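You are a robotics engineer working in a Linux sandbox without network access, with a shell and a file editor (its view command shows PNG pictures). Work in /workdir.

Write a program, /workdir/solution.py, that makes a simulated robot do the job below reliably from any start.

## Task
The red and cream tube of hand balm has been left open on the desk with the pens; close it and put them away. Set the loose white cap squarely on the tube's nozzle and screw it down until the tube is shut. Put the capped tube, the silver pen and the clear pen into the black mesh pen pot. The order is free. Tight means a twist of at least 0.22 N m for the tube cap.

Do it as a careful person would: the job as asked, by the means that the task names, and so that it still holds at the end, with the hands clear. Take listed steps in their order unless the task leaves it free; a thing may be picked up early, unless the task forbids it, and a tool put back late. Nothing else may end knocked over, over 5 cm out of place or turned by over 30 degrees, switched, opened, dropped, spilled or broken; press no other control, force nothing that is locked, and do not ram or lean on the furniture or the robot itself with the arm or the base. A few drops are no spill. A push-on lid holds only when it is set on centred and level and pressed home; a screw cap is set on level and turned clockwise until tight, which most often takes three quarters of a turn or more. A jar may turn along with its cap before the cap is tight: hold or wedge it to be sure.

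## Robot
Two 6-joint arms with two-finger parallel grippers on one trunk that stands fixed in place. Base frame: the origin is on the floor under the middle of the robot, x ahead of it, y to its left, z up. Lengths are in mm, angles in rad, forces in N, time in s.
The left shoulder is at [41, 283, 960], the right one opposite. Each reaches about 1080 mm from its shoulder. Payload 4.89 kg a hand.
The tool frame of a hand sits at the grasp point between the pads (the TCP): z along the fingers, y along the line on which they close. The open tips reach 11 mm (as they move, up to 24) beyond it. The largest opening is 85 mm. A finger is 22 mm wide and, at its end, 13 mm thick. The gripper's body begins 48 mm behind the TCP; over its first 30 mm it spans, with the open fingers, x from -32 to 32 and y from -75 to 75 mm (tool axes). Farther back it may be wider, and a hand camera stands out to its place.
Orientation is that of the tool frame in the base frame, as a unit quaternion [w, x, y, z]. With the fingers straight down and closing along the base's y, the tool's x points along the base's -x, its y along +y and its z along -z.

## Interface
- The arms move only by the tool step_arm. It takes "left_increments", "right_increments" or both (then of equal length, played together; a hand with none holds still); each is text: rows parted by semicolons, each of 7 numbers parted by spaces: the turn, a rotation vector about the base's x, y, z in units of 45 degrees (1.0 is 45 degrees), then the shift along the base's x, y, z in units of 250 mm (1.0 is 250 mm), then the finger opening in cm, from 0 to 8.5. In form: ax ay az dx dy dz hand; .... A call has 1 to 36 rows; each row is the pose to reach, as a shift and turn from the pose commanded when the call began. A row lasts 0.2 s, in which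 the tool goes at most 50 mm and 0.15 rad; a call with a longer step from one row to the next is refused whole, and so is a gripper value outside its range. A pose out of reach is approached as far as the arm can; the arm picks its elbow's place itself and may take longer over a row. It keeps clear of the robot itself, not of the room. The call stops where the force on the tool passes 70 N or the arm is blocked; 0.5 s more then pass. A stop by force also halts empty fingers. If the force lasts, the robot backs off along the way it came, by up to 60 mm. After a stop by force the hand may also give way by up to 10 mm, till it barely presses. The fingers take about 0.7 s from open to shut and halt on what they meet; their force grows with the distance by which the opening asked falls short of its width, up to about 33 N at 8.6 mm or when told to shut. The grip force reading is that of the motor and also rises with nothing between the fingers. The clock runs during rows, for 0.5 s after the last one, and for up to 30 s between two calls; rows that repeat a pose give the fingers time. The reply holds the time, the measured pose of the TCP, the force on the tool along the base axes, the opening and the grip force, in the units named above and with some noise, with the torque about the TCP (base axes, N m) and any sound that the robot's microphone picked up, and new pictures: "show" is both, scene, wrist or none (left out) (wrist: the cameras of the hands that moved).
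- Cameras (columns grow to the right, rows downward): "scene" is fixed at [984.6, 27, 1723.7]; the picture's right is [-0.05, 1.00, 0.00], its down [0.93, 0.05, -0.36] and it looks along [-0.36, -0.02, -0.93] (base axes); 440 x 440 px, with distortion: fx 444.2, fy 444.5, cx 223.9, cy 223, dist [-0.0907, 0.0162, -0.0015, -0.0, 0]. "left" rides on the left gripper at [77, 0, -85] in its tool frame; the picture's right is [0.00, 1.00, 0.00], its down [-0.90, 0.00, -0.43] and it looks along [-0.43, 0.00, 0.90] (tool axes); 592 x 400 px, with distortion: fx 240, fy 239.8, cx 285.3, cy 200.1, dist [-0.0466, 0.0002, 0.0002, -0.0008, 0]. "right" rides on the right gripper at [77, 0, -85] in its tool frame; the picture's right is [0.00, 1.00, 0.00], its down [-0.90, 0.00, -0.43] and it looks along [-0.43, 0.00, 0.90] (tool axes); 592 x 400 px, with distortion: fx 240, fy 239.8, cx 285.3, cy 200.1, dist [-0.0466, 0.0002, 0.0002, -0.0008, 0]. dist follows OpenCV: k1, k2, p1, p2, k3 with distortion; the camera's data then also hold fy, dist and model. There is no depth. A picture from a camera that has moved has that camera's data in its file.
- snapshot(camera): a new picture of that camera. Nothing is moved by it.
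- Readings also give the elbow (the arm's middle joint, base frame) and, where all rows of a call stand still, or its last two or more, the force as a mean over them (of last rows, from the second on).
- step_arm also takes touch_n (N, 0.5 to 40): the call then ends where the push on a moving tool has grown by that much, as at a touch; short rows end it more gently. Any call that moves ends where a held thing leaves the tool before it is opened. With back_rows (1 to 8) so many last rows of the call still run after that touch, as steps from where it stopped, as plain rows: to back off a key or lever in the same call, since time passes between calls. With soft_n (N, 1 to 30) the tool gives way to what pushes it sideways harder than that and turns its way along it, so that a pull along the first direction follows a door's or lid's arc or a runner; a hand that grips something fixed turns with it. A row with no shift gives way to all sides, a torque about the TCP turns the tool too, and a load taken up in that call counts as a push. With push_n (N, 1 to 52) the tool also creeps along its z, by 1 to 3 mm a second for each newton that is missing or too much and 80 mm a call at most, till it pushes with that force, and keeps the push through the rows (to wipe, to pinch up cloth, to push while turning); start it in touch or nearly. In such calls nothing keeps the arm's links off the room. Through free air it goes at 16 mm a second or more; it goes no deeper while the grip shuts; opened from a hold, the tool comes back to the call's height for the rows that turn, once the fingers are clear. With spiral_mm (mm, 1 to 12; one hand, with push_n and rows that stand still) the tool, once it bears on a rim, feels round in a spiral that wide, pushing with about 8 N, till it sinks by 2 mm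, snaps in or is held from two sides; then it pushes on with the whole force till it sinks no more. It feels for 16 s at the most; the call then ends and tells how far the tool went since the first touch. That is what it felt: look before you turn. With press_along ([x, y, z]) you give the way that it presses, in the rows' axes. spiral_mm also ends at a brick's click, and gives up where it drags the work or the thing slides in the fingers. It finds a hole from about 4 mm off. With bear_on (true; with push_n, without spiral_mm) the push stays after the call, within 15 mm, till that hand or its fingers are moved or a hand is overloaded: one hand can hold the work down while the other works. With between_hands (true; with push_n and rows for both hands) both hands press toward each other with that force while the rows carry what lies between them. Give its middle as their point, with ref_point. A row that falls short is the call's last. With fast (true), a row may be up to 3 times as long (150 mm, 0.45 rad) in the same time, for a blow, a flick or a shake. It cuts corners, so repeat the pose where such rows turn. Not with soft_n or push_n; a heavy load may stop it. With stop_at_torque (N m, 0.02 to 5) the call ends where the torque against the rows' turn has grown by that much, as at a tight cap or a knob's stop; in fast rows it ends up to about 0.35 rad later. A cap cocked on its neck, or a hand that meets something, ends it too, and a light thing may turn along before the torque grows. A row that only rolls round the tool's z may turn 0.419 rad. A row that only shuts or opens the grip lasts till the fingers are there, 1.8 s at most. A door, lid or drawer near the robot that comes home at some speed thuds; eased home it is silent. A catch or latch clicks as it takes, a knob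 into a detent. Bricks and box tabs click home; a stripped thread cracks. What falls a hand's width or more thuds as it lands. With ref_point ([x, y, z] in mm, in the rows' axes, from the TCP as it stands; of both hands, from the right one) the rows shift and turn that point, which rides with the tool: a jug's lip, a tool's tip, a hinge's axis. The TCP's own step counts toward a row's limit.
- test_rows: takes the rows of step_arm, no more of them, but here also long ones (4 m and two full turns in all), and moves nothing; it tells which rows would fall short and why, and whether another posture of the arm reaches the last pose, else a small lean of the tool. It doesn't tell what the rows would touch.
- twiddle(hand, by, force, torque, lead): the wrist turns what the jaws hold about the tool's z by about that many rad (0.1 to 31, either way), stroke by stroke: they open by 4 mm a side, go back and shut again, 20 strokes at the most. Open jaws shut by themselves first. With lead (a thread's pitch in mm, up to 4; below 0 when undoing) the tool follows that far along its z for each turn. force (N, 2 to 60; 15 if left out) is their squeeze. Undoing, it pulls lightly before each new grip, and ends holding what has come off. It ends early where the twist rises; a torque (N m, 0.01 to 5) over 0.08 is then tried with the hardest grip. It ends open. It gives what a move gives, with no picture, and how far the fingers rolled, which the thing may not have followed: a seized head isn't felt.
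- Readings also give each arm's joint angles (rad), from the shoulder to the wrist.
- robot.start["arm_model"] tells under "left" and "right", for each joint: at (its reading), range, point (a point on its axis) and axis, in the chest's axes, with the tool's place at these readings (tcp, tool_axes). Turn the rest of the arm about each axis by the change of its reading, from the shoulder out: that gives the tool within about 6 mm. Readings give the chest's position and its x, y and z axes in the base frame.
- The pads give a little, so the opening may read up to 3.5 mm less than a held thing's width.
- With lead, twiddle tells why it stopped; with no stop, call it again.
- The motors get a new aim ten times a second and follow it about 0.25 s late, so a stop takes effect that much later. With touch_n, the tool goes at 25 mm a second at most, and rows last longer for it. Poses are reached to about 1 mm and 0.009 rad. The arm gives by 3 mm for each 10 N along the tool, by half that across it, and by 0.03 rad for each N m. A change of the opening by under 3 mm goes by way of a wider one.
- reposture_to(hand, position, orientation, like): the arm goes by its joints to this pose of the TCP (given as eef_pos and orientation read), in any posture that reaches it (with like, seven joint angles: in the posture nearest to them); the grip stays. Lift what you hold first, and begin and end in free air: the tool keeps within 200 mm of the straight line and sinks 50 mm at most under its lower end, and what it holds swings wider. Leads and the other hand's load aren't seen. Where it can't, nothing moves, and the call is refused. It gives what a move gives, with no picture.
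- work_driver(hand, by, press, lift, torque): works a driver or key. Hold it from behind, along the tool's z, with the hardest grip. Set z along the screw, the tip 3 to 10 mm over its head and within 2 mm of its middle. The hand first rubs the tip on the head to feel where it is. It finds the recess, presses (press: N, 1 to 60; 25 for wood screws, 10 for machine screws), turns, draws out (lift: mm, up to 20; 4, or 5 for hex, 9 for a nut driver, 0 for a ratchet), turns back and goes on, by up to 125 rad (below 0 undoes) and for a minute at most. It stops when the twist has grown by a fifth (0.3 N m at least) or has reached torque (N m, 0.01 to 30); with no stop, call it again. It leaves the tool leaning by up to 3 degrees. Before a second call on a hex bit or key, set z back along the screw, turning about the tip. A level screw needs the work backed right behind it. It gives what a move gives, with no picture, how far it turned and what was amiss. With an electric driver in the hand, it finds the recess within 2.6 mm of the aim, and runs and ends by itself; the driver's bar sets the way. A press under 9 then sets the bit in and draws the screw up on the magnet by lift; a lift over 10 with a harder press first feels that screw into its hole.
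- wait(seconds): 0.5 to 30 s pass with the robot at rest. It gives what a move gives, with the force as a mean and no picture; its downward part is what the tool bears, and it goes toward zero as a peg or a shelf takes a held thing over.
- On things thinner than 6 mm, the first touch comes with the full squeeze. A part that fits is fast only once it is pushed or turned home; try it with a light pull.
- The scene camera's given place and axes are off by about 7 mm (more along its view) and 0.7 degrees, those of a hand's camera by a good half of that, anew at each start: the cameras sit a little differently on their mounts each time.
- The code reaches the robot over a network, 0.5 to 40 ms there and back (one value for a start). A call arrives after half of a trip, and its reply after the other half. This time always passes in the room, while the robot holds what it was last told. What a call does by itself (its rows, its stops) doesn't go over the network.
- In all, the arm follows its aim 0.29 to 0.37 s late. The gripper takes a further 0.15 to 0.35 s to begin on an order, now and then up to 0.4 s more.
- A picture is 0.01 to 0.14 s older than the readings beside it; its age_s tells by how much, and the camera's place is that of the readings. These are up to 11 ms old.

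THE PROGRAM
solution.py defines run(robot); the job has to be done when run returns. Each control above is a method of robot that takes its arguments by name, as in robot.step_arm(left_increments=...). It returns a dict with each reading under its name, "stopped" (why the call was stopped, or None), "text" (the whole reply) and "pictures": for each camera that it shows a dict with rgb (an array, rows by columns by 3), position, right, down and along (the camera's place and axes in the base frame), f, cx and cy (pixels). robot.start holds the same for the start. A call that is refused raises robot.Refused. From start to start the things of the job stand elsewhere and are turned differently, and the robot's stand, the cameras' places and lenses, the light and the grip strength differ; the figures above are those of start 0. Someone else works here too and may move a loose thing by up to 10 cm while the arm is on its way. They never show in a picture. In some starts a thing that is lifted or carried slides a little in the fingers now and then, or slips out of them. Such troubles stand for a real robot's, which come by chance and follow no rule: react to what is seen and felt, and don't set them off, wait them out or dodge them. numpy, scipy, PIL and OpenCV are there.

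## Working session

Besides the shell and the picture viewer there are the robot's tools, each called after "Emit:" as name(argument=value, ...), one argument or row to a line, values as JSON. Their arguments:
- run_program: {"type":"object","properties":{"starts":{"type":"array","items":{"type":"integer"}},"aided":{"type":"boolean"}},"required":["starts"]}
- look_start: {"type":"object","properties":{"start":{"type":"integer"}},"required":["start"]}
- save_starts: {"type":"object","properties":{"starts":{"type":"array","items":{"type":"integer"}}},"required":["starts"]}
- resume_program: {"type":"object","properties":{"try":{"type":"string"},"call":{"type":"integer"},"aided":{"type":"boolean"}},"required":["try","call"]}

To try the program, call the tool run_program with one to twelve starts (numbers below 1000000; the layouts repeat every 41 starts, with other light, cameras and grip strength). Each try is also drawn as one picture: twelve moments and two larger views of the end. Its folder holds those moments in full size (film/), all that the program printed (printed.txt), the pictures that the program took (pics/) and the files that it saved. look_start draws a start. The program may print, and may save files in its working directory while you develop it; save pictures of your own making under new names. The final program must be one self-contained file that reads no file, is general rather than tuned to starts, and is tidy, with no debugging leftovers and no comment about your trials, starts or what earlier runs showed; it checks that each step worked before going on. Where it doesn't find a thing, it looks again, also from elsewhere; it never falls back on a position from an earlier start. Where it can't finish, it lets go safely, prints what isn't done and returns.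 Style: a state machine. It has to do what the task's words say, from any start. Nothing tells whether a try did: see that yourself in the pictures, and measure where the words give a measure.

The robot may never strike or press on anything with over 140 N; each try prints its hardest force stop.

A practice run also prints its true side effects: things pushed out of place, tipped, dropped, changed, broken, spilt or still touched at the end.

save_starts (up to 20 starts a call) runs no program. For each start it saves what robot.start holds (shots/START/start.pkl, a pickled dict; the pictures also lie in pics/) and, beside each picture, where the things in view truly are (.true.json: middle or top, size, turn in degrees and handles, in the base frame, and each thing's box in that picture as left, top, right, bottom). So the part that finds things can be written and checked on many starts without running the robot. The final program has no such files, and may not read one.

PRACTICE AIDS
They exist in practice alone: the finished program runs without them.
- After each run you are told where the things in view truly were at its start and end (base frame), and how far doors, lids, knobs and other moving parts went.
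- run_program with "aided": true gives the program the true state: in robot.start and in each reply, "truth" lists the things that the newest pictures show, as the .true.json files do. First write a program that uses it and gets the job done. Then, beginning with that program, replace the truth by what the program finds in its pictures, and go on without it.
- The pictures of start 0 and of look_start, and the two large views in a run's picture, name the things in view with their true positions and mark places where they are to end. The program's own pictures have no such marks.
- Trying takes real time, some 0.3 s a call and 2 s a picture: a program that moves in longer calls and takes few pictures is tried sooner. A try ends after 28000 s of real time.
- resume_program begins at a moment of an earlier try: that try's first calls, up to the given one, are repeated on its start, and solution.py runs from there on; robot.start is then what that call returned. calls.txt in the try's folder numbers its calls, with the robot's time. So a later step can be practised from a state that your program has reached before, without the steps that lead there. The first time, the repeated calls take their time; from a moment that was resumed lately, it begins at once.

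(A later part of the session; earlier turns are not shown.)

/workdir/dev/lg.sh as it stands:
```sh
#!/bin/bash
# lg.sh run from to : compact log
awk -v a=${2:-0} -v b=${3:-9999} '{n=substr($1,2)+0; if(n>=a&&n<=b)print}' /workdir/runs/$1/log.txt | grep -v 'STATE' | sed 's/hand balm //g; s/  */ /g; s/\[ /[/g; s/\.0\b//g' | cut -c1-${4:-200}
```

Emit:
run_program(
  starts=[3,8,66,2],
  aided=true,
)

```text
start 3: the program ran to its end; ended at 716 s after 322 calls; force stops 0; side effects: none; picture: runs/019_start3/film.png
truly, at the start (base frame, mm): hand balm tube middle [899.0, 93.0, 759.0], turned -1.0 degrees; pen pot middle [820.0, -186.0, 802.0], turned -168.0 degrees; silver pen middle [986.0, -39.0, 758.0], turned -153.0 degrees; clear pen middle [1004.0, 180.0, 758.0], turned -71.0 degrees
truly, at the end (base frame, mm): hand balm tube middle [806.0, -190.0, 799.0], turned -75.0 degrees; pen pot middle [820.0, -186.0, 802.0], turned -168.0 degrees; silver pen middle [840.0, -168.0, 825.0], turned 55.0 degrees; clear pen middle [840.0, -203.0, 830.0], turned -38.0 degrees; tube cap middle [797.0, -192.0, 852.0], turned 8.0 degrees
truly, parts that move: volume knob turns from 0 (shut) to 270 (open) degrees: 0 at the start, 0 to 0 on the way, 0 at the end; mic gain knob turns from 0 (shut) to 270 (open) degrees: 0 at the start, 0 to 0 on the way, 0 at the end; line gain knob turns from 0 (shut) to 270 (open) degrees: 0 at the start, 0 to 0 on the way, 0 at the end; mouse click button slides from 0 (shut) to 1 (open) mm: -0 at the start, -0 to -0 on the way, -0 at the end; silver pen button slides from 0 (shut) to 4 (open) mm: -0 at the start, -0 to -0 on the way, -0 at the end; monitor dimmer button slides from 0 (shut) to 2 (open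) mm: -0 at the start, -0 to -0 on the way, -0 at the end; monitor screen turns from 0 (shut) to 16 (open) degrees: -0 at the start, -0 to -0 on the way, -0 at the end; monitor brighter button slides from 0 (shut) to 2 (open) mm: -0 at the start, -0 to -0 on the way, -0 at the end
Setback: the left hand was stopped: stopped in row 13 (left hand): the held thing left the tool; the commanded pose is now the measured one.
Setback: the left hand was stopped: stopped in row 7 (left hand): the held thing left the tool; the commanded pose is now the measured one.
Setback: the tube has slipped out.
Done: the shut tube and both pens are in the pot.

start 8: the program ran to its end; ended at 1122 s after 447 calls; force stops 0; side effects: none; picture: runs/019_start8/film.png
truly, at the start (base frame, mm): hand balm tube middle [899.0, 93.0, 759.0], turned -1.0 degrees; pen pot middle [858.0, -27.0, 802.0], turned -51.0 degrees; silver pen middle [970.0, -58.0, 758.0], turned -90.0 degrees; clear pen middle [1022.0, -10.0, 758.0], turned -80.0 degrees
truly, at the end (base frame, mm): hand balm tube middle [844.0, -32.0, 799.0], turned -82.0 degrees; pen pot middle [858.0, -27.0, 802.0], turned -51.0 degrees; silver pen middle [878.0, -10.0, 825.0], turned 39.0 degrees; clear pen middle [879.0, -44.0, 831.0], turned -41.0 degrees
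truly, parts that move: volume knob turns from 0 (shut) to 270 (open) degrees: 0 at the start, 0 to 0 on the way, 0 at the end; mic gain knob turns from 0 (shut) to 270 (open) degrees: 0 at the start, 0 to 0 on the way, 0 at the end; line gain knob turns from 0 (shut) to 270 (open) degrees: 0 at the start, 0 to 0 on the way, 0 at the end; monitor screen turns from 0 (shut) to 16 (open) degrees: -0 at the start, -0 to -0 on the way, -0 at the end; mouse click button slides from 0 (shut) to 1 (open) mm: -0 at the start, -0 to -0 on the way, -0 at the end; monitor dimmer button slides from 0 (shut) to 2 (open) mm: -0 at the start, -0 to -0 on the way, -0 at the end; laptop second ctrl key slides from 0 (shut) to 1 (open) mm: -0 at the start, -0 to -0 on the way, -0 at the end; laptop fn key slides from 0 (shut) to 1 (open) mm: -0 at the start, -0 to -0 on the way, -0 at the end
Setback: a close look shows no pen where one seemed to be.
Setback: a close look shows no pen where one seemed to be.
Setback: a close look shows no pen where one seemed to be.
Setback: a close look shows no pen where one seemed to be.
Setback: a close look shows no pen where one seemed to be.
Done: the shut tube and both pens are in the pot.

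start 66: the program ran to its end; ended at 2632 s after 730 calls; force stops 0; side effects: none; picture: runs/019_start66/film.png
truly, at the start (base frame, mm): hand balm tube middle [899.0, 93.0, 759.0], turned -1.0 degrees; pen pot middle [916.0, -81.0, 802.0], turned -161.0 degrees; silver pen middle [1043.0, -40.0, 758.0], turned -142.0 degrees; clear pen middle [1012.0, 131.0, 758.0], turned -80.0 degrees
truly, at the end (base frame, mm): hand balm tube middle [904.0, -110.0, 799.0], turned 108.0 degrees; pen pot middle [918.0, -109.0, 802.0], turned -161.0 degrees; silver pen middle [1043.0, -40.0, 758.0], turned -142.0 degrees; clear pen middle [944.0, -112.0, 830.0], turned -2.0 degrees
truly, parts that move: volume knob turns from 0 (shut) to 270 (open) degrees: 0 at the start, 0 to 0 on the way, 0 at the end; mic gain knob turns from 0 (shut) to 270 (open) degrees: 0 at the start, 0 to 0 on the way, 0 at the end; line gain knob turns from 0 (shut) to 270 (open) degrees: 0 at the start, 0 to 0 on the way, 0 at the end; monitor screen turns from 0 (shut) to 16 (open) degrees: -0 at the start, -0 to -0 on the way, -0 at the end; mouse click button slides from 0 (shut) to 1 (open) mm: -0 at the start, -0 to -0 on the way, -0 at the end; monitor dimmer button slides from 0 (shut) to 2 (open) mm: -0 at the start, -0 to -0 on the way, -0 at the end; laptop second ctrl key slides from 0 (shut) to 1 (open) mm: -0 at the start, -0 to -0 on the way, -0 at the end; silver pen button slides from 0 (shut) to 4 (open) mm: -0 at the start, -0 to -0 on the way, -0 at the end
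Setback: the pen is no longer where it was.
Setback: the pen can't be reached.
Setback: the pen can't be reached.
Setback: the pen can't be reached.
Setback: the pen can't be reached.
Setback: the pen can't be reached.
Setback: the pen can't be reached.
Setback: the pen can't be reached.
Setback: the pen can't be reached.
Setback: the pen can't be reached.
Setback: the pen can't be reached.
Setback: the pen can't be reached.
Setback: the pen can't be reached.
Setback: the pen can't be reached.
Setback: the pen can't be reached.
Setback: the pen can't be reached.
Setback: the pen can't be reached.
Setback: the pen can't be reached.
Setback: the pen can't be reached.
Setback: the pen can't be reached.
Setback: the pen can't be reached.
Setback: the pen can't be reached.
Setback: the pen can't be reached.
Setback: the pen can't be reached.
Setback: the pen can't be reached.
Setback: the pen can't be reached.
Setback: the pen can't be reached.
Setback: the pen can't be reached.
Setback: the pen can't be reached.
Setback: the pen can't be reached.
Setback: the pen can't be reached.
Setback: the pen can't be reached.
Setback: the pen can't be reached.
Setback: the pen can't be reached.
Setback: the pen can't be reached.
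Setback: the pen can't be reached.
Setback: the pen can't be reached.
Setback: the pen can't be reached.
Setback: the pen can't be reached.
Setback: the pen can't be reached.
Setback: the pen can't be reached.
Setback: the pen can't be reached.
Setback: the pen can't be reached.
Setback: the pen can't be reached.
Setback: the pen can't be reached.
Setback: the pen can't be reached.
Not done: a pen is still on the desk.

start 2: the program ran to its end; ended at 889 s after 447 calls; force stops 0; side effects: none; picture: runs/019_start2/film.png
truly, at the start (base frame, mm): hand balm tube middle [849.0, 93.0, 759.0], turned -1.0 degrees; pen pot middle [801.0, -143.0, 802.0], turned -121.0 degrees; silver pen middle [920.0, -58.0, 758.0], turned -90.0 degrees; clear pen middle [1003.0, -29.0, 758.0], turned 36.0 degrees; bench side speaker level knob middle [961.0, -462.0, 970.0], turned to 135.0 degrees (shut 0.0, open 270.0); grey laptop lid middle [857.0, -450.0, 770.0], turned to -0.0 degrees (shut 0.0, open 105.0); grey laptop middle [858.0, -451.0, 759.0], turned -147.0 degrees; tube cap middle [820.0, 180.0, 760.0], turned -90.0 degrees
truly, at the end (base frame, mm): hand balm tube middle [838.0, -87.0, 759.0], turned 70.0 degrees; pen pot middle [764.0, -153.0, 802.0], turned -122.0 degrees; silver pen middle [933.0, -58.0, 758.0], turned -80.0 degrees; clear pen middle [1004.0, -29.0, 758.0], turned 36.0 degrees; tube cap middle [887.0, -105.0, 766.0], turned 80.0 degrees; silver pen button middle [946.0, -129.0, 758.0], slid to -0.0 (shut 0.0, open 4.0); line gain knob middle [1094.0, -88.0, 780.0], turned to 0.0 degrees (shut 0.0, open 270.0); mic gain knob middle [1095.0, -43.0, 780.0], turned to 0.0 degrees (shut 0.0, open 270.0); mouse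 middle [1078.0, -203.0, 774.0], turned -66.0 degrees; mouse click button middle [1098.0, -180.0, 780.0], slid to -0.0 (shut 0.0, open 1.0); mouse wheel middle [1102.0, -193.0, 779.0], turned to 0.0 degrees (shut 0.0, open 360.0); mouse pad middle [1086.0, -227.0, 754.0], turned -100.0 degrees; volume knob middle [1096.0, 27.0, 778.0], turned to 0.0 degrees (shut 0.0, open 270.0); mouse menu button middle [1108.0, -204.0, 780.0], slid to -0.0 (shut 0.0, open 1.0); audio interface middle [1152.0, -40.0, 777.0], turned -92.0 degrees; sticky note pad middle [1046.0, 168.0, 757.0], turned -87.0 degrees
truly, parts that move: bench side speaker level knob turns from 0 (shut) to 270 (open) degrees: 135 at the start, 135 to 135 on the way, 135 at the end; grey laptop lid turns from 0 (shut) to 105 (open) degrees: -0 at the start, -0 to -0 on the way, -0 at the end; volume knob turns from 0 (shut) to 270 (open) degrees: 0 at the start, 0 to 0 on the way, 0 at the end; mic gain knob turns from 0 (shut) to 270 (open) degrees: 0 at the start, 0 to 0 on the way, 0 at the end; line gain knob turns from 0 (shut) to 270 (open) degrees: 0 at the start, 0 to 0 on the way, 0 at the end; monitor screen turns from 0 (shut) to 16 (open) degrees: -0 at the start, -0 to -0 on the way, -0 at the end; mouse click button slides from 0 (shut) to 1 (open) mm: -0 at the start, -0 to -0 on the way, -0 at the end; monitor dimmer button slides from 0 (shut) to 2 (open) mm: -0 at the start, -0 to -0 on the way, -0 at the end
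 pose is now the measured one.
Setback: the right hand was stopped: stopped in row 14 (right hand): the held thing left the tool; the commanded pose is now the measured one.
Setback: the right hand was stopped: stopped in row 8 (right hand): the held thing left the tool; the commanded pose is now the measured one.
Setback: the right hand was stopped: stopped in row 11 (right hand): the held thing left the tool; the commanded pose is now the measured one.
Setback: the right hand was stopped: stopped in row 7 (right hand): the held thing left the tool; the commanded pose is now the measured one.
Setback: the right hand has no clear way.
Setback: the right hand has no clear way.
Setback: the right hand has no clear way.
Setback: the right hand has no clear way.
Setback: the right hand has no clear way.
Setback: the right hand has no clear way.
Setback: the right hand has no clear way.
Setback: the right hand has no clear way.
Setback: the right hand has no clear way.
Setback: the right hand has no clear way.
Setback: the right hand has no clear way.
Setback: the right hand has no clear way.
Setback: the right hand has no clear way.
Setback: the right hand has no clear way.
Setback: the right hand has no clear way.
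Setback: the right hand has no clear way.
Setback: the right hand has no clear way.
Setback: the right hand has no clear way.
Setback: the right hand has no clear way.
Setback: the right hand has no clear way.
Setback: the right hand has no clear way.
Setback: the right hand has no clear way.
Setback: the right hand has no clear way.
Setback: the right hand has no clear way.
Setback: the right hand has no clear way.
Setback: the right hand has no clear way.
Setback: the right hand has no clear way.
Setback: the right hand has no clear way.
Setback: the right hand has no clear way.
Setback: the right hand has no clear way.
Setback: the right hand has no clear way.
Setback: the right hand has no clear way.
Setback: the right hand has no clear way.
Setback: the right hand has no clear way.
Setback: the right hand has no clear way.
Setback: the right hand has no clear way.
Setback: the right hand has no clear way.
Setback: the right hand has no clear way.
Setback: the right hand has no clear way.
Setback: the right hand has no clear way.
Setback: the right hand has no clear way.
Not done: a pen is still on the desk; a pen is still on the desk; a tube was not found and is not known to be in the pot; a cap was not found and is not known to be in the pot.
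```

```bash
cd /workdir/dev; ./lg.sh 019_start2 150 999 130 | grep -v "touch\|again\|grip\|call step" | cut -c1-150 | uniq -f2 | tail -42; python3 rep.py 019_start2 140 999 | grep "@" | cut -c1-150 | tail
```

```text
[154 326s] seen <pot [801.6 -143.7 753.3] ax 0/0 s 0.75> <tube [832. 259.9 759.6] ax -60/82 s 0.79> <cap [798.8 96.7 760.8] ax 0/0
[156 334s] cap <cap [799.9 97.6 760.8] ax 0/0 s 1.00> <cap [799.9 97.6 760.8] ax 0/0 s 1.00> [(-1, np.float64(0.67), np.float32(0.
[170 358s] capping ([819.4 291.9 824.1] z -50/14 x -50) ([799.9 97.6 775.2] z -180/0 x -120) ([842. 100. 838.3] z -107/80 x -107) 
[183 382s] PRINT Setback: the right hand was stopped: stopped in row 8 (right hand): the held thing left the tool; the commanded p
[195 408s] seen <pot [801.2 -143.9 753.3] ax 0/0 s 0.72> <tube [832.4 257.9 759.6] ax -60/82 s 0.82> <cap [810.2 125.6 760.8] ax 0
[197 416s] cap <cap [811.4 126.5 760.8] ax 0/0 s 1.00> <cap [811.4 126.5 760.8] ax 0/0 s 1.00> [(1, np.float64(0.99), np.float32(-
[197 416s] shift left ([811.4 126.5 775.2] z -0/0 x 90) ([802. 100. 775.2] z 0/0 x 90)
[215 448s] seen <pot [801.1 -144. 753.3] ax 0/0 s 0.69> <tube [832.3 257.9 759.6] ax -60/82 s 0.84> <cap [800.8 99.9 760.8] ax 0/0
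[217 456s] cap <cap [801.9 100.4 760.8] ax 0/0 s 1.00> <cap [801.9 100.4 760.8] ax 0/0 s 1.00> [(1, np.float64(0.99), np.float32(-
[230 478s] capping ([818.7 291.7 824. ] z -50/14 x -50) ([801.9 100.4 775.2] z -180/0 x -120) ([842. 100. 838.3] z -107/80 x -107)
[250 513s] tube in hand <tube [-15. -0.2 16.3] ax -0/84 s 0.84> ([-20.7 -0.4 17.6] z -0/98 x -90) 0.83
[254 519s] cap in hand <cap [0.5 -0.7 17.3] ax 3/180 s 1.00> ([0.9 -0.7 17.2] z 2/0 x -120) 0.90
[257 523s] pre 56.69 tube:[838, 89, 815]t17 tube cap:[832, 71, 876]t18
[258 526s] set True 49.42 tube:[839, 89, 814]t17 tube cap:[833, 72, 869]t17 [-0.1, -0.2, 0.5]
[260 554s] call twiddle the twist at the wrist rose to the torque asked for []
[260 554s] twiddle the twist at the wrist rose to the torque asked for 5.66 4 26.90 tube:[839, 89, 814]t18 tube cap:[834, 73, 865]
[263 558s] tube in hand <tube [-20.7 -0.4 17.6] ax -0/82 s 0.83> ([-20.6 -0.5 17.2] z 1/98 x -89) 0.82
[263 558s] rim 45.52 0.96 [-0.3 0.2 53. ]
[273 588s] call twiddle the twist at the wrist rose to the torque asked for []
[273 588s] twiddle the twist at the wrist rose to the torque asked for 0.14 2 15.30 tube:[839, 91, 836]t17 tube cap:[834, 76, 887]
[280 602s] stow right ([778.2 -152. 881. ] z 20/12 x -70) 103.00
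[281 605s] PRINT Setback: the right hand was stopped: stopped in row 11 (right hand): the held thing left the tool; the commanded 
[286 615s] seen <pot [801. -146.9 753.3] ax 0/0 s 0.73> <tube [849. -93. 759.6] ax -21/82 s 0.90> <pen [999.6 -32. 757.8] ax 36/90
[286 615s] nudge left ([787.6 -110.2 853.2] z 0/0 x 20) [-36. -8.4 0. ]
[291 625s] pot <pot [801. -146.9 753.3] ax 0/0 s 0.73> <pot [801.2 -146.5 753.3] ax 0/0 s 0.70> [0.58, 0.84, 0]
[293 630s] pinch 5.10
[301 647s] seen <pot [763.2 -154.3 753.3] ax 0/0 s 0.77> <tube [849. -93. 759.6] ax -20/82 s 0.93> <pen [999.6 -32. 757.8] ax 36/9
[301 647s] shift right ([867.9 -100.1 776.1] z 160/12 x 160) ([866.3 -64.3 776.1] z 135/12 x 135)
[315 674s] PRINT Setback: the right hand was stopped: stopped in row 7 (right hand): the held thing left the tool; the commanded p
[318 679s] PRINT Setback: the right hand has no clear way.
[447 889s] PRINT Not done: a pen is still on the desk; a pen is still on the desk; a tube was not found and is not known to be in 
156 l cap@[800  98 760]y34t0
195 s tube@[832 261 759]y30t82
197 l cap@[812 127 760]y29t0
217 l cap@[802 102 760]y28t0
262 l tube in left err[-0.6  0.1 -2.2] tilt 18/17; cap@[834  73 865]y55t18
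272 l tube in left err[-1.1  0.2 -0.2] tilt 17/17; tube in right err[0.1 1.1 1. ] tilt 17/18; cap@[835  76 886]y146t17
286 s tube@[848 -91 759]y70t82; pot@[ 801 -146  802]y-121t0; silver@[933 -58 758]y-80t0
289 s cap@[ 898 -110  766]y80t82
301 s pot@[ 764 -153  802]y-122t0
```

```bash
cd /workdir/dev; ./lg.sh 019_start8 130 999 250 | grep "seen\|pen None\|PRINT" | sed 's/<pot[^>]*>//' | cut -c1-170 | head -12;  ./lg.sh 019_start66 150 330 150 | grep "seen\|\] pen\|PRINT\|nudge\|shift" | head -12; grep -h "\] pot " ../runs/019*/log.txt | sed 's/.*> <pot//' | head -20
```

```text
[150 350s] seen  <pen [1024.2 -25.5 757.1] ax 100/90 s 0.45 L153> []
[178 415s] seen  <pen [926.7 -1.9 757.1] ax 84/90 s 0.39 L153> []
[204 472s] seen  <pen [925.8 -28.6 757.1] ax 88/90 s 0.45 L153> []
[204 472s] PRINT Setback: a close look shows no pen where one seemed to be.
[224 524s] seen  ['pen']
[242 574s] seen  <pen [925.8 -28.6 757.1] ax 88/90 s 0.45 L153> []
[242 574s] PRINT Setback: a close look shows no pen where one seemed to be.
[263 629s] seen  ['pen']
[281 680s] seen  <pen [925.8 -28.6 757.1] ax 88/90 s 0.45 L153> []
[281 680s] PRINT Setback: a close look shows no pen where one seemed to be.
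[302 735s] seen  ['pen']
[320 785s] seen  <pen [925.8 -28.6 757.1] ax 88/90 s 0.45 L153> []
[155 339s] seen <pot [919. -109.8 752.6] ax 0/0 s 0.99> <pen [898.4 90. 757.1] ax 76/90 s 0.45 L153> <pen [1039.9 -42.8 757.1] ax 36/90 s 0.45 L153> [
[157 347s] pen <pen [902.6 98. 757.1] ax -105/90 s 1.00 L161> -0.36407065
[161 359s] PRINT Setback: the pen is no longer where it was.
[167 370s] seen <pot [919. -109.9 752.6] ax 0/0 s 1.00> <pen [821.6 92.7 757.1] ax 120/90 s 0.45 L153> <pen [1039.9 -42.8 757.1] ax 36/90 s 0.45 L153>
[169 378s] pen <pen [818.4 102.1 757.1] ax -60/90 s 1.00 L159> -0.6825615
[169 378s] shift left ([818.4 102.1 776.3] z -0/0 x 120) ([828. 100. 776.3] z 0/0 x 105)
[190 415s] seen <pot [919.1 -110. 752.6] ax 0/0 s 1.00> <pen [830. 89.5 757.1] ax 104/90 s 0.45 L153> <pen [1039.9 -42.8 757.1] ax 36/90 s 0.45 L153> 
[192 423s] pen <pen [827.3 99.4 757.1] ax -75/90 s 1.00 L159> -0.5114033
[217 473s] seen <pot [918.9 -109.9 752.6] ax 0/0 s 0.97> <pen [1046. -38.4 757.1] ax 36/90 s 0.38 L153> []
[220 482s] pen <pen [1041. -43. 757.1] ax -142/90 s 1.00 L149> -0.7176509
[220 482s] PRINT Setback: the pen can't be reached.
[227 516s] seen <pot [918.9 -109.9 752.6] ax 0/0 s 0.98> <pen [1046. -38.4 757.1] ax 36/90 s 0.38 L153> []
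 [ 801.2 -146.5  753.3] ax 0/0 s 0.70> [0.58, 0.84, 0.0]
 [ 820.1 -185.6  752.7] ax 0/0 s 0.80> [0.8, 0.58, 0.97]
 [ 820.1 -185.1  752.7] ax 0/0 s 0.72> [0.8, 0.53, 1.0]
 [ 821.4 -185.1  752.7] ax 0/0 s 0.81> [0.81, 0.94, 0.0]
 [ 918.6 -100.3  752.6] ax 0/0 s 0.20> [0.39, 0.0, 0.07]
 [ 918.8 -109.8  752.6] ax 0/0 s 0.98> [1.0, 0.0, 0.99]
 [ 918.9 -109.5  752.6] ax 0/0 s 0.97> [1.0, 0.0, 0.95]
 [857.5 -25.5 752.6] ax 0/0 s 0.83> [0.79, 0.0, 0.97]
 [857.9 -25.2 752.6] ax 0/0 s 0.86> [0.89, 0.0, 0.82]
 [858.4 -25.8 752.6] ax 0/0 s 0.91> [0.89, 0.0, 0.93]
```

```bash
cd /workdir; ls; wc -l src/*.py; ls runs | tail -20
```

```text
build.sh
dev
pics
runs
shots
solution.py
src
start0
summ.py
   124 src/00_head.py
   151 src/10_view.py
   194 src/30_room.py
   105 src/40_arm.py
   215 src/45_move.py
   182 src/50_find.py
   224 src/55_fit.py
   329 src/60_plan.py
   529 src/70_job.py
  2053 total
014_start4
015_start25
016_start2
016_start3
016_start66
016_start7
016_start8
016_start9
017_start0
017_start1
017_start16
017_start9
018_start0
018_start1
018_start27
018_start50
019_start2
019_start3
019_start66
019_start8
```

```bash
cd /workdir; cat src/00_head.py src/10_view.py src/30_room.py src/40_arm.py
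```

```text
"""Cap the hand balm tube, then put it and both pens into the mesh pen pot.

The scene camera finds the things; the hand cameras, calibrated on the desk's grain, measure them from close by.
Every move is checked against a model of the arms and of the room before it is played. A state machine picks the
next step from what is seen, so a thing that was moved or has slipped is simply found and taken again.
Lengths are in mm and angles in degrees; joint angles and rotation vectors are in rad.
"""
import contextlib
import functools
import itertools
import re
from dataclasses import dataclass, replace

import cv2
import numpy as np
from scipy import ndimage
from scipy.optimize import least_squares
from scipy.spatial.distance import cdist
from scipy.spatial.transform import Rotation

X, Y, Z = np.eye(3)
DOWN = np.diag([-1.0, 1.0, -1.0])           # fingers straight down, hand camera on the robot's side

# The things of the job.
COUNT = {"tube": 1, "cap": 1, "pen": 2}
CAP_RADIUS, CAP_HEIGHT = 12.0, 15.0
POT_RADIUS, POT_HEIGHT, POT_FLOOR = 40.0, 98.0, 3.0
PEN_RADIUS, PEN_LENGTH = 4.5, 153.0
TUBE_SLOPE = 7.7                            # a lying tube rests on its seam and its shoulder
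TUBE_TAIL, TUBE_SHOULDER = -43.0, 42.5      # along the tube's axis, from the middle of its body
TUBE_BANDS = (-32.3, -15.5, 15.0)           # red to cream, cream to red, red to cream
TUBE_LINE = 42.0                            # a dark line under the shoulder
NOZZLE_FOOT, NOZZLE_TOP, NOZZLE_RADIUS = 46.0, 53.7, 5.2
CAP_SET_ON, CAP_SHUT = 49.6, 46.2           # the cap's rim when it rests on the thread, and when it is shut
SNUG, TIGHT = 0.1, 0.22                     # N m
DESK_HEIGHT = 750.0                         # a first guess; the survey measures it


class Setback(Exception):
    """A step did not go as planned; the state machine recovers and looks again."""


# ---------------------------------------------------------------------------------------------------- geometry

def unit(v):
    return np.asarray(v, float) / np.linalg.norm(v, axis=-1, keepdims=True)


def cross(a, b):
    return np.array([a[1] * b[2] - a[2] * b[1], a[2] * b[0] - a[0] * b[2], a[0] * b[1] - a[1] * b[0]])


def turn(axis, degrees):
    return Rotation.from_rotvec(unit(axis) * np.radians(degrees)).as_matrix()


def rotvec(R):
    return Rotation.from_matrix(R).as_rotvec()


def turned(a, b):
    """The angle between two orientations, in rad."""
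    return np.arccos(np.clip(((a * b).sum() - 1) / 2, -1, 1))


def frame(z, x):
    """The axes, as columns, with this z and an x as near as possible to the given one."""
    z = unit(z)
    x = unit(x - z * (x @ z))
    return np.column_stack([x, cross(z, x), z])


def heading(degrees):
    return np.array([np.cos(np.radians(degrees)), np.sin(np.radians(degrees)), 0.0])


def bearing(v):
    return np.degrees(np.arctan2(v[1], v[0]))


def angle_between(a, b):
    return np.degrees(np.arccos(np.clip(unit(a) @ unit(b), -1, 1)))


def flat_distance(a, b):
    return np.linalg.norm((np.asarray(a) - b)[..., :2], axis=-1)


def grid(origin, u, v, us, vs):
    """Points origin + a u + b v, with a along the rows and b along the columns."""
    return origin + np.multiply.outer(us, u)[:, None] + np.multiply.outer(vs, v)[None]


def circle(centre, axes, radius, count):
    a = np.linspace(0, 2 * np.pi, count, endpoint=False)
    return centre + radius * (np.outer(np.cos(a), axes[:, 0]) + np.outer(np.sin(a), axes[:, 1]))


@dataclass(eq=False)
class Pose:
    p: np.ndarray
    R: np.ndarray

    def __matmul__(self, other):
        return Pose(self.p + self.R @ other.p, self.R @ other.R)

    def inverse(self):
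        return Pose(-self.R.T @ self.p, self.R.T)

    def apply(self, points):
        return self.p + np.asarray(points, float) @ self.R.T

    def shifted(self, by):
        return Pose(self.p + by, self.R)

    def nudged(self, x):
        """Shifted by x[:3] along its own axes and turned by x[3:] (degrees) about them."""
        return self @ Pose(np.array(x[:3], float), Rotation.from_rotvec(np.radians(x[3:])).as_matrix())

    @property
    def z(self):
        return self.R[:, 2]


# ---------------------------------------------------------------------------------------------------- pictures

class View:
    """A picture with its camera's pose, put right by the mount error (shift and turn in the camera's axes)."""
    FAR = 5000.0

    def __init__(self, picture, mount=np.zeros(6)):
        axes = frame(np.array(picture["along"], float), np.array(picture["right"], float))
        self.given = Pose(np.array(picture["position"], float), axes)
        self.pose = self.given.nudged(mount)
        self.K = np.array([[picture["f"], 0, picture["cx"]], [0, picture.get("fy", picture["f"]), picture["cy"]],
                           [0, 0, 1]], float)
        self.dist = np.array(picture.get("dist", np.zeros(5)), float)
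        rgb = np.asarray(picture["rgb"], np.float32)
        self.rgb = rgb * (45.0 / np.median(rgb[..., 1])) ** 0.5
        self.cover = np.full(rgb.shape[:2], 2 * self.FAR, np.float32)       # the depth of what blocks the view

    def hide(self, solids=(), balls=()):
        """Mark what is covered by convex solids, given by their corners, and by spheres."""
        discs = [circle(ball[:3], frame(ball[:3] - self.pose.p, self.pose.R[:, 0]), ball[3], 12) for ball in balls]
        for corners in [*solids, *discs]:
            depth = self.depth(corners).min()
            if depth > 10:
                hull = cv2.convexHull(np.int32(np.round(self.project(corners))))
                self.cover = np.minimum(self.cover, cv2.fillConvexPoly(self.cover.copy(), hull, depth))

    def depth(self, points):
        return (points - self.pose.p) @ self.pose.z

    def project(self, points):
        q = (np.asarray(points, float) - self.pose.p) @ self.pose.R
        depth = np.maximum(q[..., 2], 1e-3)
        x, y = np.clip(q[..., 0] / depth, -1.9, 1.9), np.clip(q[..., 1] / depth, -1.9, 1.9)
        k1, k2, p1, p2, k3 = self.dist
        r = np.minimum(x * x + y * y, 3.6)
        gain = 1 + r * (k1 + r * (k2 + r * k3))
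        u = x * gain + 2 * p1 * x * y + p2 * (r + 2 * x * x)
        v = y * gain + p1 * (r + 2 * y * y) + 2 * p2 * x * y
        return np.stack([self.K[0, 0] * u + self.K[0, 2], self.K[1, 1] * v + self.K[1, 2]], -1)

    def rays(self, pixels):
        """Directions in the camera's own axes."""
        flat = cv2.undistortPoints(np.asarray(pixels, float).reshape(-1, 1, 2), self.K, self.dist).reshape(-1, 2)
        return np.column_stack([flat, np.ones(len(flat))])

    def colours(self, pixels, depth=FAR):
        """The colours at a 2-D array of pixels, and where the view is free down to that depth."""
        u, v = pixels[..., 0].astype(np.float32), pixels[..., 1].astype(np.float32)
        seen = cv2.remap(self.cover, u, v, cv2.INTER_NEAREST, borderValue=0) > depth
        return cv2.remap(self.rgb, u, v, cv2.INTER_LINEAR, borderMode=cv2.BORDER_REPLICATE), seen

    def sample(self, points):
        return self.colours(self.project(points))


def log_colours(rgb):
    return np.moveaxis(np.log(rgb + 8.0), -1, 0)


def lightness(rgb):
    """High on white and cream, low on wood, red and black."""
    _, g, b = log_colours(rgb)
    return (g + b) / 2


def greyness(rgb):
    """Near 0 on white, grey and black, well under 0 on wood."""
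    r, _, b = log_colours(rgb)
    return b - r


def crimson(rgb):
    """High on the tube's red, near 0 on wood and on grey."""
    r, g, b = log_colours(rgb)
    return r + b - 2 * g


def meet_plane(pose, rays, height):
    d = rays @ pose.R.T
    return pose.p + d * ((height - pose.p[2]) / d[:, 2])[:, None]


def grain(view, points, scale):
    """The desk's fine texture at these points as an 8-bit picture, and where it is well inside the view."""
    rgb, seen = view.sample(points)
    level = cv2.GaussianBlur(np.log(rgb.sum(-1) + 20), (0, 0), scale)
    detail = level - cv2.GaussianBlur(level, (0, 0), 7)
    detail /= np.sqrt(cv2.GaussianBlur(detail ** 2, (0, 0), 10)) + 0.02
    return np.clip(128 + 60 * detail, 0, 255).astype(np.uint8), ndimage.binary_erosion(seen, iterations=12)


def match_grain(a, b, points, scale=1.2):
    """Rays of views a and b that meet at the same spots of the desk; points is a grid on its surface."""
    (first, inside_a), (second, inside_b) = grain(a, points, scale), grain(b, points, scale)
    inside = (inside_a & inside_b).astype(np.uint8)
    corners = cv2.goodFeaturesToTrack(first, 250, 0.02, 9, mask=inside, blockSize=9)
    if corners is None:
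        return np.zeros((0, 3)), np.zeros((0, 3))
    there, found, _ = cv2.calcOpticalFlowPyrLK(first, second, corners, None, winSize=(25, 25), maxLevel=2)
    back, _, _ = cv2.calcOpticalFlowPyrLK(second, first, there, None, winSize=(25, 25), maxLevel=2)
    good = (found.ravel() == 1) & (np.linalg.norm(back - corners, axis=-1).ravel() < 0.4)
    if not good.any():
        return np.zeros((0, 3)), np.zeros((0, 3))
    du, dv = points[0, 1] - points[0, 0], points[1, 0] - points[0, 0]
    spots = [points[0, 0] + np.outer(c[good, 0, 0], du) + np.outer(c[good, 0, 1], dv) for c in (corners, there)]
    return a.rays(a.project(spots[0])), b.rays(b.project(spots[1]))


def calibrate(views, hands, centre, height):
    """The mount errors of the hand cameras and the desk's height that make all views agree on the desk's grain.

    hands[i] is 0 or 1 and tells which camera took views[i]. Returns the two mounts, the height and the misfit.
    """
    x = np.r_[np.zeros(12), height]
    spread = np.r_[np.tile([4, 4, 4, 0.4, 0.4, 0.4], 2), 30]
    for softness in (1.5, 0.5, 0.35):
        points = grid(np.r_[centre[:2], x[12]], X, Y, np.arange(-170, 190.0), np.arange(-260, 260.0))
        pairs = [(i, j, *match_grain(views[i], views[j], points))
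                 for i, j in itertools.combinations(range(len(views)), 2)
                 if hands[i] == hands[j] or j - i == hands.count(0)]

        def misfit(x):
            poses = [v.given.nudged(x[6 * h:6 * h + 6]) for v, h in zip(views, hands)]
            gaps = [(meet_plane(poses[i], a, x[12]) - meet_plane(poses[j], b, x[12]))[:, :2].ravel()
                    for i, j, a, b in pairs]
            return np.concatenate(gaps + [0.5 * (x - np.r_[np.zeros(12), height]) / spread])

        fit = least_squares(misfit, x, loss="cauchy", f_scale=softness, x_scale=spread, max_nfev=25)
        x = fit.x
        for view, hand in zip(views, hands):
            view.pose = view.given.nudged(x[6 * hand:6 * hand + 6])
    return x[:6], x[6:12], x[12], np.median(np.abs(fit.fun))


def align_scene(scene, views, centre):
    """The scene camera's mount error, from the desk's grain as the calibrated hand views show it."""
    mount, spread = np.zeros(6), np.array([7, 7, 12, 0.7, 0.7, 0.7])
    points = grid(centre, X, Y, np.arange(-190, 220.0, 1.6), np.arange(-330, 330.0, 1.6))
    for softness in (3.0, 1.0, 0.7):
        pairs = [(view, *match_grain(scene, view, points, scale=1.6)) for view in views]
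        rays = np.vstack([a for _, a, _ in pairs])
        spots = np.vstack([meet_plane(view.pose, b, centre[2]) for view, _, b in pairs])

        def misfit(x):
            return np.r_[(meet_plane(scene.given.nudged(x), rays, centre[2]) - spots)[:, :2].ravel(), x / spread]

        mount = least_squares(misfit, mount, loss="cauchy", f_scale=softness, x_scale=spread, max_nfev=25).x
        scene.pose = scene.given.nudged(mount)
    return mount


# ---------------------------------------------------------------------------------------------------- the room

@dataclass(eq=False)
class Thing:
    """A thing of the job. The z of its pose runs to the nozzle, the pen's button, the cap's top or the pot's rim."""
    kind: str
    pose: Pose
    length: float = 0.0         # pens only
    capped: bool = False        # the tube only
    score: float = 0.0          # how well the picture matched

    @property
    def p(self):
        return self.pose.p

    @property
    def axis(self):
        return self.pose.z

    @property
    def lies(self):
        return abs(self.axis[2]) < 0.5

    @property
    def upright(self):
        return self.axis[2] > 0.5

    def at(self, along):
        return self.p + np.multiply.outer(along, self.axis)

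    def moved(self, pose):
        return replace(self, pose=pose)

    def balls(self):
        """Spheres (x, y, z, radius) that cover the thing."""
        if self.kind == "pen":
            return spheres(self.at(np.linspace(-0.5, 0.5, 21) * self.length), PEN_RADIUS + 1)
        if self.kind == "cap":
            return spheres(self.at([0.0]), CAP_RADIUS + 2)
        if self.kind == "pot":
            wall = [circle(self.at(h), self.pose.R, POT_RADIUS - 6, 16) for h in np.linspace(8, POT_HEIGHT - 6, 7)]
            return spheres(np.vstack(wall), 8.0)
        along = np.linspace(TUBE_TAIL + 3, TUBE_SHOULDER + 6, 10)
        width, depth = tube_section(along)
        radius = np.maximum(depth, 4)
        side = np.outer(width - radius, self.pose.R[:, 0])
        return np.vstack([spheres(self.at(along) + k * side, radius) for k in (-1, 0, 1)])


def spheres(centres, radius):
    return np.column_stack([centres, np.broadcast_to(radius, len(centres))])


def tube_section(along):
    """Half the width and half the thickness of the tube's body at this place on its axis."""
    ends = [TUBE_TAIL, TUBE_SHOULDER]
    return np.interp(along, ends, [18.0, 11.5]), np.interp(along, ends, [1.0, 11.5])


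def lying(kind, place, yaw, desk, **details):
    """A thing that lies on the desk with its axis toward this bearing."""
    height = {"pen": PEN_RADIUS, "tube": 6.3, "cap": CAP_RADIUS}[kind]
    slope = np.radians(TUBE_SLOPE if kind == "tube" else 0)
    axes = frame(heading(yaw) * np.cos(slope) + Z * np.sin(slope), heading(yaw + 90))
    return Thing(kind, Pose(np.r_[place[:2], desk + height], axes), **details)


def cap_on(tube):
    """The cap as it sits on the shut tube."""
    return Thing("cap", tube.pose.shifted((CAP_SHUT + CAP_HEIGHT / 2) * tube.axis))


def rim_height(cap, tube):
    """Where the cap's rim is on the tube's axis."""
    return (cap.at(-CAP_HEIGHT / 2) - tube.p) @ tube.axis


def standing(kind, place, desk, up=Z):
    return Thing(kind, Pose(np.r_[place[:2], desk + {"cap": CAP_HEIGHT / 2, "pot": 0}[kind]], frame(up, X)))


class Room:
    """The furniture, placed by the desk's origin (on its front edge), and the things last seen on the desk."""

    # Boxes: middle (x, y), yaw, size (x, y), bottom and top, all from the desk's origin.
    FURNITURE = np.array([
        [400, 0, 0, 800, 1800, -60, 0],         # desk top
        [151, -424, 32, 350, 248, 0, 22],       # closed laptop
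        [155, 583, 43, 286, 384, 0, 22],        # open laptop
        [385, -179, -10, 180, 200, 0, 3],       # mouse pad
        [382, -160, 15, 115, 70, 0, 40],        # mouse
        [455, 12, 0, 120, 190, 0, 50],          # audio interface
        [351, 220, 0, 82, 82, 0, 8],            # note pad
        [440, 315, 0, 130, 270, 0, 15],         # hub and cables
        [330, 435, 0, 116, 100, 0, 15],         # plugs
        [271, 694, 43, 90, 380, 0, 260],        # the open laptop's screen
        [600, 0, 0, 376, 1800, 60, 155],        # shelf
        [600, 0, 0, 290, 1800, 0, 520],         # monitor
        [399, -376, -22, 230, 180, 110, 520],   # loudspeaker
    ], float)
    FLAT = slice(1, 7)

    def __init__(self, origin):
        self.origin = np.array(origin, float)
        self.things = []            # on the desk
        self.stowed = []            # in the pot
        self.phantoms = []          # seen from afar, but not from close by
        self.pot = None

    @property
    def desk(self):
        return self.origin[2]

    def update(self, old, new):
        """Put a thing on the desk in the place of another; either may be None. The pot takes along what is in it."""
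        if (old or new).kind != "pot":
            self.things = [thing for thing in self.things if thing is not old] + ([new] if new else [])
        elif new:
            self.stowed = [thing.moved(thing.pose.shifted(new.p - self.pot.p)) for thing in self.stowed]
            self.pot = new

    def take(self, thing):
        """A hand has this thing; so it is not in the pot, if it was thought to be."""
        self.update(thing, None)
        self.phantoms = []
        alike = [other for other in self.stowed if other.kind == thing.kind]
        if len(alike) >= COUNT[thing.kind]:
            self.stowed = [other for other in self.stowed if other is not alike[-1]]

    def catches(self, thing):
        """Whether a pen or the shut tube, dropped from there, falls into the pot."""
        foot = thing.at(TUBE_TAIL if thing.capped else -thing.length / 2)
        return (thing.capped or thing.kind == "pen") and thing.upright and flat_distance(foot, self.pot.p) < POT_RADIUS

    @contextlib.contextmanager
    def supposing(self, old, new):
        before = self.things, self.stowed, self.pot
        self.update(old, new)
        try:
            yield
        finally:
            self.things, self.stowed, self.pot = before

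    def find(self, kind):
        return [thing for thing in self.things if thing.kind == kind]

    def missing(self):
        """The kinds of things that are not all accounted for."""
        kinds = [thing.kind for thing in self.things + self.stowed]
        kinds += ["cap"] * any(thing.capped for thing in self.things + self.stowed)
        return [kind for kind, count in COUNT.items() if kinds.count(kind) < count]

    def pot_hull(self):
        """Corners of a solid that covers the pot and whatever may stick out of it."""
        rings = [(0, POT_RADIUS), (POT_HEIGHT, POT_RADIUS + 2)]
        rings += [(PEN_LENGTH + 8, POT_RADIUS + 25)] * any(thing.kind == "pen" for thing in self.stowed)
        return np.vstack([circle(self.pot.at(height), np.eye(3), radius, 16) for height, radius in rings])

    @staticmethod
    def box_distances(points, boxes):
        """Signed distances from points, given from the desk's origin, to each of the boxes (last axis)."""
        x, y, yaw, size_x, size_y, bottom, top = boxes.T
        dx, dy, z = points[..., :1] - x, points[..., 1:2] - y, points[..., 2:3]
        c, s = np.cos(np.radians(yaw)), np.sin(np.radians(yaw))
        gaps = np.stack([np.abs(c * dx + s * dy) - size_x / 2, np.abs(c * dy - s * dx) - size_y / 2,
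                         np.maximum(bottom - z, z - top)])
        return np.linalg.norm(np.maximum(gaps, 0), axis=0) + np.minimum(gaps.max(0), 0)

    def from_clutter(self, points, higher_than=0.0):
        """How far these places on the desk are from the clutter that stands on it."""
        local = (np.asarray(points, float) - self.origin) * [1, 1, 0] + Z
        return self.box_distances(local, self.FURNITURE[self.FURNITURE[:, 6] > higher_than]).min(-1)

    def from_edge(self, points):
        return np.asarray(points)[..., 0] - self.origin[0]

    def pot_distance(self, points, height=POT_HEIGHT):
        side, top = flat_distance(points, self.pot.p) - POT_RADIUS - 1, points[..., 2] - self.desk - height
        return np.hypot(np.maximum(side, 0), np.maximum(top, 0)) + np.minimum(np.maximum(side, top), 0)

    def clearance(self, balls, but=(), others=np.zeros((0, 4))):
        """The least gap from these spheres to the furniture, to the things (except `but`) and to other spheres."""
        points, radii = balls[:, :3], balls[:, 3]
        gaps = self.box_distances(points - self.origin, self.FURNITURE).min(-1)
        if self.pot and self.pot not in but:
            gaps = np.minimum(gaps, self.pot_distance(points))
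        others = np.vstack([others] + [thing.balls() for thing in self.things + self.stowed if thing not in but])
        reach = others[:, 3:] + radii.max() + 30
        near = others[((others[:, :3] > points.min(0) - reach) & (others[:, :3] < points.max(0) + reach)).all(1)]
        if len(near):
            gaps = np.minimum(gaps, (cdist(points, near[:, :3]) - near[:, 3]).min(1))
        return (gaps - radii).min()


# ---------------------------------------------------------------------------------------------------- the arms

CAMERA = np.array([77.0, 0.0, -85.0])       # in the tool's axes


def tip_reach(opening):
    """How far the fingertips stand out beyond the TCP."""
    return np.sqrt(57.0 ** 2 - (opening / 2 - 6) ** 2) - 32.8


def hand_boxes(opening):
    """Boxes (low and high corner, tool axes) that cover the fingers and the gripper's body."""
    w, tip = opening / 2, tip_reach(opening)
    finger = [((-11, w, tip - 40), (11, w + 13, tip)), ((-18, w, tip - 70), (18, w + 36, tip - 38)),
              ((-12, 50, -50), (12, 75, -28))]
    mirrored = [((a[0], -b[1], a[2]), (b[0], -a[1], b[2])) for a, b in finger]
    return finger + mirrored + [((-32, -75, -85), (32, 75, -48))]


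@functools.lru_cache(None)
def hand_balls(opening):
    """Points on the hand and on its camera, as spheres without a radius."""
    parts = []
    for low, high in hand_boxes(opening) + [((54, -20, -108), (100, 20, -62))]:
        steps = [np.linspace(a, b, int(np.ceil((b - a) / 14)) + 1) for a, b in zip(low, high)]
        points = np.array(list(itertools.product(*steps)))
        parts.append(points[((points == low) | (points == high)).any(1)])
    return spheres(np.vstack(parts), 0.0)


def carried(pose, balls):
    return spheres(pose.apply(balls[:, :3]), balls[:, 3])


class Kinematics:
    """One arm's joints. The right arm is the left one mirrored."""
    SHOULDER = np.array([60.0, 420.0, 960.0])
    UPPER, FORE, WRIST_1, WRIST_2, TOOL = 425.0, 392.0, 134.0, 100.0, 242.1
    LOW = np.array([-2.9, -1.6, 0.15, -1.1, 0.17, -3.0])      # inside the limits, and off the singular poses
    HIGH = np.array([2.9, 1.9, 2.8, 4.7, 2.9, 3.0])

    def __init__(self, side):
        self.mirror = np.array([1.0, side, 1.0])
        self.shoulder = self.SHOULDER * self.mirror

    def mirrored(self, pose):
        return Pose(pose.p * self.mirror, pose.R * np.outer(self.mirror, self.mirror))

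    @staticmethod
    def plane(swing):
        """The way out along the arm, and the axis of its shoulder, elbow and first wrist joint."""
        return np.array([np.cos(swing), -np.sin(swing), 0]), np.array([np.sin(swing), np.cos(swing), 0])

    def joints(self, pose, limits=True):
        """The joint angles that reach this pose, or None."""
        pose = self.mirrored(pose)
        x, z = pose.R[:, 0], pose.z
        wrist = pose.p - self.TOOL * z - self.SHOULDER
        swing = -np.arctan2(wrist[1], wrist[0]) - np.arcsin(min(self.WRIST_1 / np.hypot(*wrist[:2]), 1))
        out, side = self.plane(swing)
        pitch = np.arctan2(-z @ out, -z[2])
        link = out * np.cos(pitch) - Z * np.sin(pitch)
        far, high = (wrist - self.WRIST_2 * link) @ np.column_stack([out, Z])
        cosine = (far ** 2 + high ** 2 - self.UPPER ** 2 - self.FORE ** 2) / (2 * self.UPPER * self.FORE)
        elbow = np.arccos(np.clip(cosine, -1, 1))
        lift = np.arctan2(far, high) - np.arctan2(self.FORE * np.sin(elbow), self.UPPER + self.FORE * np.cos(elbow))
        q = np.array([swing, lift, elbow, lift + elbow - pitch, np.arccos(np.clip(-z @ side, -1, 1)),
                      np.arctan2(x @ cross(z, link), -x @ link)])
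        return q if not limits or ((q > self.LOW) & (q < self.HIGH)).all() else None

    def chain(self, q):
        """The elbow, the three wrist joints and the tool's pose."""
        out, side = self.plane(q[0])
        pitch = q[1] + q[2] - q[3]
        link = out * np.cos(pitch) - Z * np.sin(pitch)
        z = np.sin(q[4]) * (-out * np.sin(pitch) - Z * np.cos(pitch)) - np.cos(q[4]) * side
        x = np.sin(q[5]) * cross(z, link) - np.cos(q[5]) * link
        steps = [self.SHOULDER + self.UPPER * (out * np.sin(q[1]) + Z * np.cos(q[1])),
                 self.FORE * (out * np.sin(q[1] + q[2]) + Z * np.cos(q[1] + q[2])),
                 -self.WRIST_1 * side, self.WRIST_2 * link, self.TOOL * z]
        places = np.cumsum(steps, 0)
        return places[:4] * self.mirror, self.mirrored(Pose(places[4], np.column_stack([x, cross(z, x), z])))

    def link_balls(self, q):
        """Spheres that cover the forearm, the wrist and the hand's housing."""
        (elbow, first, second, third), tool = self.chain(q)
        runs = [(elbow, first, 9, 55), (first + 0.1 * (first - second), second, 4, 58),
                (second + 0.2 * (second - third), third, 4, 54),
                (third - 20 * tool.z, tool.p - 105 * tool.z, 7, np.linspace(56, 49, 7))]
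        return np.vstack([spheres(np.linspace(a, b, count), radius) for a, b, count, radius in runs])

    def line(self, a, b, step=26.0, spin=0.12):
        """Poses from a to b, one for each row: the TCP goes straight, and the tool turns as the joints would."""
        start, end = self.joints(a, limits=False), self.joints(b, limits=False)
        count = 1
        while True:
            poses = [a] + [Pose(a.p + t * (b.p - a.p), self.chain(start + t * (end - start))[1].R)
                           for t in np.arange(1, count) / count] + [b]
            need = max(max(np.linalg.norm(v.p - u.p) / step, turned(u.R, v.R) / spin)
                       for u, v in zip(poses, poses[1:]))
            if need <= 1:
                return poses[1:]
            count = max(count + 1, int(np.ceil(count * need)))
```

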